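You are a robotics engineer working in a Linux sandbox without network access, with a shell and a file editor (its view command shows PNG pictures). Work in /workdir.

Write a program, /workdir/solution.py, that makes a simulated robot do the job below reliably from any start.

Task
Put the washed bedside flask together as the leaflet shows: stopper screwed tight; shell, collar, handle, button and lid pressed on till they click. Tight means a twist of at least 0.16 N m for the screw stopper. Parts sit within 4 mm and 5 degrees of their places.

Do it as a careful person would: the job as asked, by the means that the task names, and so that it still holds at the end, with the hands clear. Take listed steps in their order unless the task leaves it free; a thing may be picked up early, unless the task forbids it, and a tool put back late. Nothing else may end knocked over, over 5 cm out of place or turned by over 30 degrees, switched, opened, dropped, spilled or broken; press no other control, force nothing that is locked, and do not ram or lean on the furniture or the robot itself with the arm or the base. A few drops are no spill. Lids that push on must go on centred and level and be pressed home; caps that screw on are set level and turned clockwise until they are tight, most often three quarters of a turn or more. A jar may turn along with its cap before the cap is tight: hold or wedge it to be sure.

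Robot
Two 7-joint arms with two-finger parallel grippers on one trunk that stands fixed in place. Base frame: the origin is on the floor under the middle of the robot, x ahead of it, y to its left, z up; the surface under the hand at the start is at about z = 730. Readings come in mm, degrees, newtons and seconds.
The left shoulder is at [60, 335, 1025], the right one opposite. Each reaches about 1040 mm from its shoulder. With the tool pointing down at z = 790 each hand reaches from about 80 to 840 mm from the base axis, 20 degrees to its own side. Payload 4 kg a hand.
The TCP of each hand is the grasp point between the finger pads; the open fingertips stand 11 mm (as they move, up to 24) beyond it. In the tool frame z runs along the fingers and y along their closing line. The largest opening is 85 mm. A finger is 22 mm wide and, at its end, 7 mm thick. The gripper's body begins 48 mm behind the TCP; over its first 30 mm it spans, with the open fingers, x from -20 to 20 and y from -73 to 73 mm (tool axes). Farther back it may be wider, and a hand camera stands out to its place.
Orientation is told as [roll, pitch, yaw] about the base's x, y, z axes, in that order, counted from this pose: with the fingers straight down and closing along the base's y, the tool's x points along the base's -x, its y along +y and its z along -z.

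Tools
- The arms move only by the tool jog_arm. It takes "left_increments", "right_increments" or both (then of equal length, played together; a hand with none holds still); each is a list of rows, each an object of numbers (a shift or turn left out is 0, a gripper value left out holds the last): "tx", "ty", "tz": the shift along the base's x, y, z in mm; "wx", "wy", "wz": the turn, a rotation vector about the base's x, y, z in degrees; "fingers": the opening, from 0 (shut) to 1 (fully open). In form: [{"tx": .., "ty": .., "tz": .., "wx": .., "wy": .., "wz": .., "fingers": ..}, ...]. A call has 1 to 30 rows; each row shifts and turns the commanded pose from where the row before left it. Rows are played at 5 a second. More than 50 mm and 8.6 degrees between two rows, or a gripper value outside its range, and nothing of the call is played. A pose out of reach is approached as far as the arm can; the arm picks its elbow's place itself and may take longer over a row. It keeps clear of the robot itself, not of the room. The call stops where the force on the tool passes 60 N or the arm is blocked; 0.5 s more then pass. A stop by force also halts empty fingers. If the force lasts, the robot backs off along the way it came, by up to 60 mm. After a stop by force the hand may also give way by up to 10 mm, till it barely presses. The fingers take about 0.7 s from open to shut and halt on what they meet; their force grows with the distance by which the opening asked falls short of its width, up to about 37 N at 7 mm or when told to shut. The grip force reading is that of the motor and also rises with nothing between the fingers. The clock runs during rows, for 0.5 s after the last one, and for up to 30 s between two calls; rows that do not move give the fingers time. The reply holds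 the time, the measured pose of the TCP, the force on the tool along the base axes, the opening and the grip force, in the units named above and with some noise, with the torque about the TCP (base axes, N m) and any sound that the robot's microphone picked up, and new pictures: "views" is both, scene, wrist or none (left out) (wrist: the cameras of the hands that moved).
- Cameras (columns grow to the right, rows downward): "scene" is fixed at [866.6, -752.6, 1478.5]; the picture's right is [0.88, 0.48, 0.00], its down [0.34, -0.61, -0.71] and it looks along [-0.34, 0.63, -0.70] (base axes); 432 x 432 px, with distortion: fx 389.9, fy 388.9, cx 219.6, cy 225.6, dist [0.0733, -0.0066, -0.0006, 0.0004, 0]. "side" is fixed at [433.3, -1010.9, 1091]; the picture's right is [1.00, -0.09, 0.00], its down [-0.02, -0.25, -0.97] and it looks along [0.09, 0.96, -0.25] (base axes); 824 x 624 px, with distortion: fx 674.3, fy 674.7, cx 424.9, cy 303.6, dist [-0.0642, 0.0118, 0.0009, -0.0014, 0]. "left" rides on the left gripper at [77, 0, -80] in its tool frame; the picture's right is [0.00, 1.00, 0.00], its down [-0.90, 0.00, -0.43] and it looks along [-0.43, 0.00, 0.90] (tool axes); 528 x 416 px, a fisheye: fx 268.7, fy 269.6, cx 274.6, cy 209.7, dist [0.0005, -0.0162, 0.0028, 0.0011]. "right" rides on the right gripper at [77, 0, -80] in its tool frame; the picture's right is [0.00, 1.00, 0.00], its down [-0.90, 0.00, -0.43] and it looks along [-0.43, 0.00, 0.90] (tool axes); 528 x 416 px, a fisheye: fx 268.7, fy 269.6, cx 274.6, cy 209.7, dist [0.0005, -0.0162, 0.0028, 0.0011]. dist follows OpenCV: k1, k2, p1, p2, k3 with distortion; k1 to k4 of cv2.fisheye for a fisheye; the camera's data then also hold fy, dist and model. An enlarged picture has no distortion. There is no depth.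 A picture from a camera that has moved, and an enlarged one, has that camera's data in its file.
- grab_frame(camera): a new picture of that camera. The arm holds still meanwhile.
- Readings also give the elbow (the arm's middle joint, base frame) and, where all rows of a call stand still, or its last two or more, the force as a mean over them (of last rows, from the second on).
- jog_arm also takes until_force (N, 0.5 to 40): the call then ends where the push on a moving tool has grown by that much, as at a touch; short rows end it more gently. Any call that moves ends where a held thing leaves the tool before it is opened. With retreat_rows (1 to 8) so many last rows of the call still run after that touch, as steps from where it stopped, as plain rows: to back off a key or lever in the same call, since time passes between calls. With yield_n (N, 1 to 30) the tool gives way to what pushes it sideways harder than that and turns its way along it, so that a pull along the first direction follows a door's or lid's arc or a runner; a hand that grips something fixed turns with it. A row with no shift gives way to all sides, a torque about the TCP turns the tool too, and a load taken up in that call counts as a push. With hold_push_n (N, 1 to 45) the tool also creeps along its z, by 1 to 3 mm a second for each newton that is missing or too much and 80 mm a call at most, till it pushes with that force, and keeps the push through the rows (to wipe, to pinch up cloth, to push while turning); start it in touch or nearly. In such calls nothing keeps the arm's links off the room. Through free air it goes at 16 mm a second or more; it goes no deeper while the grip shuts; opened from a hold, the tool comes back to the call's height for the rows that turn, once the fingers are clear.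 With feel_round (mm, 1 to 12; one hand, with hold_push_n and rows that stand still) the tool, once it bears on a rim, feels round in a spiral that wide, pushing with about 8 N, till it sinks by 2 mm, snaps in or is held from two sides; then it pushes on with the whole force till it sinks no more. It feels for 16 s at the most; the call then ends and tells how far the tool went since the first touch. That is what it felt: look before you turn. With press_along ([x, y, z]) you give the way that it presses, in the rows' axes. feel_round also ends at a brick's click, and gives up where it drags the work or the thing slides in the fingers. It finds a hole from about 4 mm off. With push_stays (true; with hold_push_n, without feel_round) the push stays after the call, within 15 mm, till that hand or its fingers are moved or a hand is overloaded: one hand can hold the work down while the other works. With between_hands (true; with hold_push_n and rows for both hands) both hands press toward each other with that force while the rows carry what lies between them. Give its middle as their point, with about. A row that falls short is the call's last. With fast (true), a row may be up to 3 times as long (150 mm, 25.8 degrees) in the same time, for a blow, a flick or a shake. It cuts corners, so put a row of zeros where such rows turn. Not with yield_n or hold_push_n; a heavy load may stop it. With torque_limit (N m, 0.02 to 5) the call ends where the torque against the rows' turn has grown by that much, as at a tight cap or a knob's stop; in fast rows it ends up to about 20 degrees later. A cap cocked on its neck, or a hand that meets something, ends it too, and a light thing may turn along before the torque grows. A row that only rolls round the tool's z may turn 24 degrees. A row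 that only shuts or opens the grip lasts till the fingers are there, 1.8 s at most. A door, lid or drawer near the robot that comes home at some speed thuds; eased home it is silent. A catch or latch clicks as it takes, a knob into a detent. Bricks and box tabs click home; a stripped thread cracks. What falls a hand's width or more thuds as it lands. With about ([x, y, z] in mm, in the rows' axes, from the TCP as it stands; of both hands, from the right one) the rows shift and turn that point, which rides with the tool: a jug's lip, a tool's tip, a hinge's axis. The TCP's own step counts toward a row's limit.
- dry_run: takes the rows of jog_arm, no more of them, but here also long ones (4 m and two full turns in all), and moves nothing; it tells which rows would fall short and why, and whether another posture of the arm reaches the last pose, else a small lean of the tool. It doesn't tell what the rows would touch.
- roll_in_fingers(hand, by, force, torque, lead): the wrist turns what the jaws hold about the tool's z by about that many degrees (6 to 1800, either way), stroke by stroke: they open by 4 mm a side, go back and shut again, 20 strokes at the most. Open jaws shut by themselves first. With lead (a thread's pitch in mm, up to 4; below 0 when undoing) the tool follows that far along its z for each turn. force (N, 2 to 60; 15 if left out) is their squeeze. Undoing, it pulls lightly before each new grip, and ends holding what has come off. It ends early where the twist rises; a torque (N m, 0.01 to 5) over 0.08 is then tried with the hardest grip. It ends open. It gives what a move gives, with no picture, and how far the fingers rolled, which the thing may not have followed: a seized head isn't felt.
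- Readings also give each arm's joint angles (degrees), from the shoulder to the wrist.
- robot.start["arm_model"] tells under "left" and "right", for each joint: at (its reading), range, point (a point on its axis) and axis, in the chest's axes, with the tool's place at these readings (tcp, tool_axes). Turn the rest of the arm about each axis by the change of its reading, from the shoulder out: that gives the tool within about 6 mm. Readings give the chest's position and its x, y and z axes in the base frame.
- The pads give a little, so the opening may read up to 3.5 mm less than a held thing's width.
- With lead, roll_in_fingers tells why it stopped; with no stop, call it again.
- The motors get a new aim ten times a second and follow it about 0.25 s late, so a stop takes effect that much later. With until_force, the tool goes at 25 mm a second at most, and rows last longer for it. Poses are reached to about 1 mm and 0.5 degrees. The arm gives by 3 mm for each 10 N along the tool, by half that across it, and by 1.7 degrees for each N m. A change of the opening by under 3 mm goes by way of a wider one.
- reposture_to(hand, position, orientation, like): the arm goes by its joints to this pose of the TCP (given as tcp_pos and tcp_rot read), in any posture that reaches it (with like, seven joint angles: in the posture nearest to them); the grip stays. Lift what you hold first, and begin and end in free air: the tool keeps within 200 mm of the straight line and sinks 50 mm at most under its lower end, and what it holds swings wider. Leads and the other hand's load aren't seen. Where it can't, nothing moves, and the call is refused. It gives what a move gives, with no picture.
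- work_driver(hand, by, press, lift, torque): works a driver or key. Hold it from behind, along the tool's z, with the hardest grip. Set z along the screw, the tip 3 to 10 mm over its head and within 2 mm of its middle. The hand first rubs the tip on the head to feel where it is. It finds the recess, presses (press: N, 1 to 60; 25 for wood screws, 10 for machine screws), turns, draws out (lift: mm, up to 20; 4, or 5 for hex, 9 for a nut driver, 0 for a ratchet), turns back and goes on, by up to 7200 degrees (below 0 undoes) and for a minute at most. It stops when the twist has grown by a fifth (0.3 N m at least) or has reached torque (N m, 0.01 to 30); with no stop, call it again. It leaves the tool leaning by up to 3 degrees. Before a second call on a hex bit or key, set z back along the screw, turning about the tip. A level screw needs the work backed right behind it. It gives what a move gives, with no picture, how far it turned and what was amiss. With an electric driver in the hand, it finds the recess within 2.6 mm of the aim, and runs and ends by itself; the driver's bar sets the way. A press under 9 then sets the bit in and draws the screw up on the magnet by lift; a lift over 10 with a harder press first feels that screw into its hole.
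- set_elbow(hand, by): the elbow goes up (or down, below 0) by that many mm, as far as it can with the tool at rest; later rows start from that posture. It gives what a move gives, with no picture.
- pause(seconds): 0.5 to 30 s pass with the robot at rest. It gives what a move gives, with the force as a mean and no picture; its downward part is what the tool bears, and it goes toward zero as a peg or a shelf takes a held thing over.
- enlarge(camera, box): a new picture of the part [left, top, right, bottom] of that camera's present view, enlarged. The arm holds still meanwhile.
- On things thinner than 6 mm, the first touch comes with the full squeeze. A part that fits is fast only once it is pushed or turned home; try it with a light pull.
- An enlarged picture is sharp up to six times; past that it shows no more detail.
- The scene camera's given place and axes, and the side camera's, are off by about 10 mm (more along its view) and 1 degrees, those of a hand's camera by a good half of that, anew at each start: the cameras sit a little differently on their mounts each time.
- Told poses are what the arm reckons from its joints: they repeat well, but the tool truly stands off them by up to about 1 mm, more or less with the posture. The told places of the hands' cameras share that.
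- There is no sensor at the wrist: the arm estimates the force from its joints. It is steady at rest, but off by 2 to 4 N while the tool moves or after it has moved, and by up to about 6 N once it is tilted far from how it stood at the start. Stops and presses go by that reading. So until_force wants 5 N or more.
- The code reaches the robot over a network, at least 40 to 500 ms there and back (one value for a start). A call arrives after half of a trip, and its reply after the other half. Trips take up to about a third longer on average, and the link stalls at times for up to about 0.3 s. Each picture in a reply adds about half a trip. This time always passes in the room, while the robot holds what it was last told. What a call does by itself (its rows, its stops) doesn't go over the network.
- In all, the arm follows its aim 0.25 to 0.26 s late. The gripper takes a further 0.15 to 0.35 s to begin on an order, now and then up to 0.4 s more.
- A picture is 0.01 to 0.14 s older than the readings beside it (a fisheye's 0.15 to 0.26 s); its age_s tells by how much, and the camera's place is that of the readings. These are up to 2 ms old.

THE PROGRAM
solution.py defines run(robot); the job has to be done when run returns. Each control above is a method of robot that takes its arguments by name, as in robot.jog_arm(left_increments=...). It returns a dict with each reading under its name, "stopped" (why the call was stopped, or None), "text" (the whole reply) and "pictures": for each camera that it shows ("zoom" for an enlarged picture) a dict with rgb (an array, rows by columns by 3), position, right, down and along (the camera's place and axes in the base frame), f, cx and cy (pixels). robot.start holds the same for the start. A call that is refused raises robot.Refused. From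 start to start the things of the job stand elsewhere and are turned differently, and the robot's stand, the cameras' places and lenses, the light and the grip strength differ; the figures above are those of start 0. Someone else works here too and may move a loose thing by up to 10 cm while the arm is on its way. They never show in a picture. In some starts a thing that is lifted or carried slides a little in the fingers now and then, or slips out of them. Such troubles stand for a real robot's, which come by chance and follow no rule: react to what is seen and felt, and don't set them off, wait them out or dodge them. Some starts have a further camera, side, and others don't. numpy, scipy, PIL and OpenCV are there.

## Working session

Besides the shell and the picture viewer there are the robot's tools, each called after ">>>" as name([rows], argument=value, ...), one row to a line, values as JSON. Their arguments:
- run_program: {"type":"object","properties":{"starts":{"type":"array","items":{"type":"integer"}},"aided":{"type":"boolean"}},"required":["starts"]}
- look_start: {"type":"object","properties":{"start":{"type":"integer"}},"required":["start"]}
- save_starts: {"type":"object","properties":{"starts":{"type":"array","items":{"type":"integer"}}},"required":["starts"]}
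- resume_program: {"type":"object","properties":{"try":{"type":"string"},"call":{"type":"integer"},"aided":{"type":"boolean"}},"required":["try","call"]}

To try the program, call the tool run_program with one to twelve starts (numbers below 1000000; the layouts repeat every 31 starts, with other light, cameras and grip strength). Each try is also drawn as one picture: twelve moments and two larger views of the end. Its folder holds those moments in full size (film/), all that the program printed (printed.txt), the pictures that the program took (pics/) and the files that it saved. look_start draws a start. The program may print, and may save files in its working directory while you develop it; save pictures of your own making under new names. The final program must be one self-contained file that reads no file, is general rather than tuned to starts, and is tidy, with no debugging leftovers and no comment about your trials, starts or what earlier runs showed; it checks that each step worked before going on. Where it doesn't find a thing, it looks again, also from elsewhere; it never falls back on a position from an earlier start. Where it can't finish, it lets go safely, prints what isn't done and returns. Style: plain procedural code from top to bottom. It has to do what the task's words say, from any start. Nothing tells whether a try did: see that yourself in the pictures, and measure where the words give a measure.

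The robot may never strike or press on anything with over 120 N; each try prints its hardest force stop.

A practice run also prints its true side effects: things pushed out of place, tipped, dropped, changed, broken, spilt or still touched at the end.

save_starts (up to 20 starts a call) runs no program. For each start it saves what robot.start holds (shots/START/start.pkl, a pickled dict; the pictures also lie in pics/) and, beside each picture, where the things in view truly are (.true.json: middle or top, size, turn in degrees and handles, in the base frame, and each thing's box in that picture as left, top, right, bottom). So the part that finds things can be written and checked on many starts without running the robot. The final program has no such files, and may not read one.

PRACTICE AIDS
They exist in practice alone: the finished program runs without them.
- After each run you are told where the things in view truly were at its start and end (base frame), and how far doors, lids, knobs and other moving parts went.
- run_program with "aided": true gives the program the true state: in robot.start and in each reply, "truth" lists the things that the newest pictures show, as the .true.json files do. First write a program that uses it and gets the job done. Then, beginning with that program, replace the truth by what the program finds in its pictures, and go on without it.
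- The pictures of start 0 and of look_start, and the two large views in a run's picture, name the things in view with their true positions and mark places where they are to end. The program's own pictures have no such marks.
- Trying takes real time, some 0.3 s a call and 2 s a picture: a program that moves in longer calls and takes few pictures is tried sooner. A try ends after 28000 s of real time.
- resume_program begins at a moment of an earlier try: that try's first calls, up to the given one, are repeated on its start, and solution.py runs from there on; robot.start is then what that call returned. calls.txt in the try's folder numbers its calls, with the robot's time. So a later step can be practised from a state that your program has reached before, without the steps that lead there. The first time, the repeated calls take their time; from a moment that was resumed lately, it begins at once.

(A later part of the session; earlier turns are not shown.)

```bash
cd /workdir && wc -l src/*.py && cat mk.sh
```

```text
   30 src/a_head.py
   82 src/b_shapes.py
  155 src/c_geom.py
  191 src/d_vision.py
   84 src/e_motion.py
  195 src/f_survey.py
  300 src/g_plan.py
  212 src/h_travel.py
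  338 src/i_job.py
 1587 total
#!/bin/sh
# sh mk.sh            -> dev build;  sh mk.sh final -> final build;  sh mk.sh runs/NNN_startS CALL -> resume build
cd /workdir
cat src/*.py > solution.py
[ "$1" = final ] && exit 0
cat dev/tail.py >> solution.py
[ -n "$2" ] && python - "$1" "$2" >> solution.py <<'P'
import sys,pickle,zlib,base64
s=pickle.load(open(f'{sys.argv[1]}/state{sys.argv[2]}.pkl','rb')); s.update(pickle.load(open(f'{sys.argv[1]}/room.pkl','rb')))
print('import zlib,base64\nRESUME_N=',sys.argv[2],'\nRESUME=',base64.b64encode(zlib.compress(pickle.dumps(s),9)))
P
[ -n "$3" ] && cat "$3" >> solution.py
python -m py_compile solution.py
```

```bash
cd /workdir && cat src/a_head.py src/b_shapes.py src/c_geom.py
```

```text
"""Puts the bedside flask together with two arms and their hand cameras.

Lengths are in mm and angles in degrees. Poses are 4 x 4 matrices in the base frame. A part's own
frame lies in the middle of its underside, with z up.
"""
import contextlib
import functools
import itertools
import re

import cv2
import numpy as np
from scipy import ndimage
from scipy.spatial.transform import Rotation

TABLE = 730.0
SIDES = {"left": 1, "right": -1}
SHOULDERS = {hand: np.array([60.0, 335 * side, 1025]) for hand, side in SIDES.items()}
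PARKING = {hand: np.array([450.0, 450 * side, 1060]) for hand, side in SIDES.items()}
UPPER_ARM, FOREARM, TOOL_LENGTH = 421.0, 314.0, 310.0
DOWN = np.diag([-1.0, 1.0, -1.0, 1.0])

# The stretch of table that is searched: its corner, and its tiles with their side and search step.
CORNER, TILES, TILE, STEP = np.array([130.0, -680.0, TABLE]), (6, 8), 160, 4
# Where the left hand looks over the table from: x, y, z, spin and tilt. The right hand mirrors it.
OUTLOOKS = [(460, 60, 1120, -145, 0), (600, 140, 1090, -95, 20), (480, -30, 1110, -35, 15),
            (620, 120, 1090, 25, 20), (560, 330, 1110, 90, 0)]

state = {}

# Outlines of the round parts: (radius, height, 1 where that corner shows as an edge, 2 if only from near).
PROFILES = {
    "foot": [(0, 0, 0), (38.8, 0, 1), (38.9, 12, 1), (32.5, 12, 0), (33.2, 19, 0), (31, 23, 1),
             (23.3, 23, 1), (21.6, 21, 0), (21.6, 11.5, 1), (0, 11.5, 0)],
    "cushion": [(7, 0, 0), (19.5, 0, 0), (20.9, 2, 1), (20.6, 23.5, 1), (9.9, 24, 1), (7, 19, 0), (7, 0, 0)],
    "shell": [(35, 0, 0), (35.8, 0, 1), (35.8, 150, 1), (34.8, 150, 1), (35, 0, 0)],
    "liner": [(0, 0, 0), (25, 0, 0), (31.7, 10.5, 1), (31.8, 113, 0), (26, 120.5, 1), (18.3, 120.5, 0),
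              (18.3, 162.6, 2), (16, 162.6, 1), (16, 120, 0), (0, 10, 0)],
    "spacer": [(20, 0, 0), (32, 0, 0), (32.7, 1.2, 1), (32.7, 6.1, 1), (25.7, 6.1, 1), (25.7, 18.6, 0),
               (25.1, 19.5, 1), (19.9, 19.5, 1), (20, 0, 0)],
    "seal": [(19.5, 0, 0), (22.8, 0, 1), (22.8, 13, 0), (21.8, 14.5, 1), (15.7, 14.5, 1), (15.7, 11, 0),
             (19.5, 0, 0)],
    "collar": [(37, 0, 0), (38.8, 0, 1), (39.2, 24, 0), (28.5, 44, 0), (28.8, 63.6, 1), (24.9, 63.6, 1),
               (23.5, 62, 0), (23.5, 55.6, 0), (16.4, 55.6, 1), (15.3, 48, 0), (37, 20, 0), (37, 0, 0)],
    "strainer": [(0, 0, 0), (13, 0, 0), (14.6, 2.3, 1), (14.6, 50, 0), (18.8, 50, 1), (18.8, 66, 0),
                 (17.6, 67.6, 1), (12.8, 67.6, 1), (12.8, 2, 0), (0, 2, 0)],
    "stopper": [(20, 0, 0), (22, 0, 0), (22.9, 1.4, 1), (22.9, 32, 0), (21.8, 34, 1), (9, 34, 1),
                (7.5, 22, 0), (0, 22, 0)],
    "button": [(0, 0, 0), (6.3, 0, 0), (7.1, 1, 1), (7.1, 9.6, 0), (10.8, 9.6, 1), (10.8, 20, 0),
               (9.1, 22, 1), (0, 22, 0)],
    "lid": [(25, 0, 0), (28.9, 0, 1), (29, 44.7, 1), (27, 47, 1), (18.4, 47, 2), (16, 47, 2), (0, 47, 0)],
}
# Square features: lowest and highest x, y, z.
BOXES = {
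    "handle": [(-20.8, -8.8, 107, 25.1, 8.8, 115.6), (14.6, -8.7, 9, 24.9, 8.7, 107),
               (-24.3, -8.8, 1.5, 25.1, 8.8, 9), (-20.6, -6, 89, -12.6, 6, 107)],
    "collar": [(38.8, -9.4, 8.8, 53.8, 9.4, 29.8)],
}
# Further edges, each also mirrored in y: the collar's spout and socket, and the pads of the open fingers.
LINES = {
    "collar": [(-27, 10.7, 63.6, -46, 5.6, 63.6), (-28, 8, 63.6, -45.5, 3.2, 63.6),
               (40.6, 7.8, 29.8, 52.1, 7.8, 29.8), (40.6, 0, 29.8, 40.6, 7.8, 29.8),
               (52.1, 0, 29.8, 52.1, 7.8, 29.8)],
    "fingers": [(9.2, 45.4, -25.6, 9.2, 45.4, 9.7), (9.2, 50.9, -25.6, 9.2, 50.9, 9.7),
                (9.2, 42.6, 9.7, 9.2, 50.9, 9.7), (9.2, 45.4, -25.6, 9.2, 50.9, -25.6),
                (9.2, 42.6, 9.7, -10.2, 42.6, 9.7), (-10.2, 42.6, 9.7, -10.2, 42.6, -25.6)],
}
# Upright cylinders that enclose each part: middle along x, radius, bottom, top.
SOLIDS = {
    "foot": [(0, 39, 0, 23)], "cushion": [(0, 21, 0, 24)], "shell": [(0, 36, 0, 150)],
    "liner": [(0, 32, 0, 120), (0, 18.5, 0, 162.6)], "spacer": [(0, 33, 0, 6), (0, 26, 0, 19.5)],
    "seal": [(0, 23, 0, 14.5)], "collar": [(0, 39.5, 0, 33), (46, 11, 9, 30), (-37, 10, 45, 63.6), (0, 29, 0, 63.6)],
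    "handle": [(-16, 11, 0, 116), (0, 11, 0, 116), (16, 11, 0, 116.5)], "strainer": [(0, 19, 0, 67.6)],
    "stopper": [(0, 23, 0, 34)], "button": [(0, 11, 0, 22)], "lid": [(0, 29, 0, 47)],
}
PARTS = list(SOLIDS)
HEIGHTS = {name: solids[-1][3] for name, solids in SOLIDS.items()}
RADII = {name: max(abs(x) + radius for x, radius, _, _ in solids) for name, solids in SOLIDS.items()}

# How each part is gripped: its width there, how far the fingertips go below its top, and the squeeze.
GRIPS = {
    "foot": (66, 9, 66), "cushion": (42, 10, 5), "shell": (71.5, 30, 12), "liner": (37, 26, 12),
    "spacer": (51.5, 10, 6), "seal": (45.5, 12, 3), "collar": (57.6, 15, 58), "handle": (17.6, 8.5, 18),
    "strainer": (37.6, 8, 38), "stopper": (45.8, 17, 46), "button": (21.6, 9, 22), "lid": (58, 25, 58),
}
# Where each part can be gripped from any side: its width there, and the middle of the grip.
GIRTHS = {
    "foot": (77.8, (0, 0, 6)), "cushion": (42, (0, 0, 13)), "shell": (71.5, (0, 0, 100)), "liner": (63.6, (0, 0, 95)),
    "spacer": (65.4, (0, 0, 5)), "seal": (45.5, (0, 0, 8)), "collar": (78.2, (0, 0, 14)), "handle": (17.6, (19.8, 0, 66)),
    "strainer": (37.6, (0, 0, 58)), "stopper": (45.8, (0, 0, 19)), "button": (21.6, (0, 0, 16)), "lid": (58, (0, 0, 26)),
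}
# The turns in which each part may come to rest when it falls.
FALLS = {name: [(0, tilt, 0), (0, 180, 0)] for name, tilt in {
    "cushion": 90, "spacer": 118, "seal": 90, "collar": 104, "strainer": 85, "stopper": 90, "button": 90, "lid": 90}.items()}
FALLS.update(foot=[(0, 180, 0)], shell=[(0, 90, 0)], liner=[(0, 90, 0)],
             handle=[(0, 90, 0), (0, -90, 0), (90, 0, 0), (-90, 0, 0), (0, 180, 0)])
# The colour along the outlines of those parts that are not grey: logarithms of red and of blue over green.
TINTS = {"foot": (-0.09, 0.25), "spacer": (0.16, -0.25), "seal": (0.44, -0.13), "collar": (-0.09, 0.25),
         "handle": (-0.06, 0.17), "strainer": (0.07, -0.22), "button": (0.42, -0.04)}
# Height of each part's underside in the finished flask, and the part that it is lined up with.
SEATS = {
    "cushion": (12, "foot"), "shell": (12, "foot"), "liner": (36, "shell"), "spacer": (156.7, "liner"),
    "seal": (187.5, "liner"), "collar": (152, "shell"), "handle": (75.5, "collar"), "strainer": (158.3, "collar"),
    "stopper": (208.5, "collar"), "button": (232.3, "stopper"), "lid": (216, "button"),
}
# The hardest push, in newtons, for each part that has to click.
CLICK_FORCES = {"shell": 18, "collar": 18, "handle": 9, "button": 14, "lid": 22}
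# Parts that are laid on loosely and then fastened from above, and what the other hand holds meanwhile.
STEADIED = {"collar": "shell", "stopper": "collar", "lid": "collar"}
HANDLE_OFFSET, THREAD_DEPTH, THREAD_PITCH, TWIST = 62.9, 6.0, 4.0, 0.25
SIDE_RUN, PRESS_OPENING, REGRIP_COST, ATTEMPTS = 70.0, 46.0, 2.0, 8


# ---------------------------------------------------------------- geometry

def frame(position=(0, 0, 0), turn=(0, 0, 0)):
    """The pose with this position and rotation vector."""
    pose = np.eye(4)
    pose[:3, :3] = cv2.Rodrigues(np.radians(np.array(turn, float)))[0]
    pose[:3, 3] = position
    return pose


def apply(pose, points):
    return np.asarray(points, float) @ pose[:3, :3].T + pose[:3, 3]


def lifted(pose, height):
    return frame((0, 0, height)) @ pose


def backed(pose, distance):
    return pose @ frame((0, 0, -distance))


def inverse(pose):
    return np.linalg.inv(pose)


def turn_of(rotation):
    return Rotation.from_matrix(rotation[:3, :3]).as_rotvec(degrees=True)


def unit(vectors):
    return vectors / (np.linalg.norm(vectors, axis=-1, keepdims=True) + 1e-12)


def heading(vector):
    return np.degrees(np.arctan2(vector[1], vector[0]))


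def wrap(angle):
    return (angle + 180) % 360 - 180


def line_points(a, b, spacing):
    """Points along a line, with their direction."""
    count = max(2, int(np.linalg.norm(b - a) / spacing))
    points = a + (np.arange(count)[:, None] + 0.5) / count * (b - a)
    return np.hstack([points, np.tile(unit(b - a), (count, 1))])


def box_corners(box):
    return np.array(list(itertools.product(*zip(box[:3], box[3:]))), float)


@functools.cache
def box_lines(box, spacing):
    corners = box_corners(box)
    return np.vstack([line_points(corners[i], corners[i | bit], spacing)
                      for i in range(8) for bit in (1, 2, 4) if not i & bit])


def hidden(name, points, eye):
    """Tells which points the part hides from the eye, all in the part's frame."""
    ray = unit(eye - points)
    blocked = np.zeros(len(points), bool)
    profile = PROFILES.get(name, [])
    for (r0, z0, _), (r1, z1, _) in zip(profile, profile[1:]):
        if abs(z1 - z0) < 1e-6:
            t = (z0 - points[:, 2]) / (ray[:, 2] + 1e-9)
            r = np.hypot(*(points + t[:, None] * ray).T[:2])
            blocked |= (t > 1.2) & ((r - r0) * (r - r1) < 0)
            continue
        slope = (r1 - r0) / (z1 - z0)
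        radius = r0 + slope * (points[:, 2] - z0)
        a = (ray[:, :2] ** 2).sum(1) - (slope * ray[:, 2]) ** 2 + 1e-12
        b = (ray[:, :2] * points[:, :2]).sum(1) - radius * slope * ray[:, 2]
        root = b * b - a * ((points[:, :2] ** 2).sum(1) - radius ** 2)
        for sign in (-1, 1):
            t = (-b + sign * np.sqrt(np.abs(root))) / a
            z = points[:, 2] + t * ray[:, 2]
            blocked |= (root > 0) & (t > 1.2) & ((z - z0) * (z - z1) < 0)
    for box in BOXES.get(name, []):
        t = (np.reshape(box, (2, 1, 3)) - points) / (ray + 1e-9)
        blocked |= t.max(0).min(1) > np.maximum(t.min(0).max(1), 0) + 0.3
    return blocked


def outline(name, eye, near=True):
    """Rows of point and direction on the edges that the eye sees, in the part's frame."""
    spacing = 2.0 if near else 3.0
    rows = [box_lines(box, spacing) for box in BOXES.get(name, [])]
    for line, side in itertools.product(LINES.get(name, []), (-1, 1)):
        rows.append(line_points(*np.reshape(line, (2, 3)) * [1.0, side, 1.0], spacing))
    profile = PROFILES.get(name, [])
    for r, z, sharp in profile:
        if 0 < sharp <= 1 + near:
            angle = np.linspace(0, 2 * np.pi, int(2 * np.pi * r / spacing), endpoint=False)
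            c, s = np.cos(angle), np.sin(angle)
            rows.append(np.column_stack([r * c, r * s, z + 0 * c, -s, c, 0 * c]))
    for (r0, z0, _), (r1, z1, _) in zip(profile, profile[1:]):
        if z1 - z0 > 3:
            cosine = (r0 + (r1 - r0) * (eye[2] - z0) / (z1 - z0)) / (np.hypot(*eye[:2]) + 1e-9)
            for sign in (-1, 1) if abs(cosine) < 1 else ():
                angle = np.arctan2(eye[1], eye[0]) + sign * np.arccos(cosine)
                c, s = np.cos(angle), np.sin(angle)
                rows.append(line_points(np.array([r0 * c, r0 * s, z0]), np.array([r1 * c, r1 * s, z1]), spacing))
    rows = np.vstack(rows)
    return rows[~hidden(name, rows[:, :3], eye)]


def gap_to(name, pose, points):
    """Distances of the points from the part."""
    x, y, z = np.moveaxis(apply(inverse(pose), points), -1, 0)
    return np.min([np.hypot((np.hypot(x - middle, y) - radius).clip(0), np.maximum(z - top, bottom - z).clip(0))
                   for middle, radius, bottom, top in SOLIDS[name]], 0)


@functools.cache
def hull_points(name):
    """Points on the outside of the part, in its own frame."""
    return np.array([(middle + radius * np.cos(angle), radius * np.sin(angle), z)
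                     for middle, radius, bottom, top in SOLIDS[name]
                     for z in np.linspace(bottom, top, 2 + int((top - bottom) / 40))
                     for angle in np.linspace(0, 2 * np.pi, 4 + int(radius / 3), endpoint=False)])


def middle_of(name, pose):
    return apply(pose, [0, 0, HEIGHTS[name] / 2])


def top_of(name, pose):
    return apply(pose, hull_points(name))[:, 2].max()


def upright(pose):
    return pose[2, 2] > 0.999


def lying(pose):
    return abs(pose[2, 2]) < 0.9


def resting(name, turn):
    """The pose of the part that rests in this turn on level ground, with its middle over the origin."""
    pose = frame(turn=turn) @ frame((0, 0, -HEIGHTS[name] / 2))
    corners = ([(side * r, 0, z) for r, z, _ in PROFILES[name] for side in (-1, 1)] if name in PROFILES
               else np.vstack([[0, 0, 0], *map(box_corners, BOXES[name])]))
    return lifted(pose, -apply(pose, corners)[:, 2].min())


def rests(name, turn=(0, 0, 0)):
    """The resting pose in as many yaws as it takes to find the part."""
    pose = resting(name, turn)
    count = int(HEIGHTS[name] / 4) + 14 if lying(pose) else 18 if name == "handle" else 1
    return [frame(turn=(0, 0, yaw)) @ pose for yaw in np.linspace(0, 360, count, endpoint=False)]
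```

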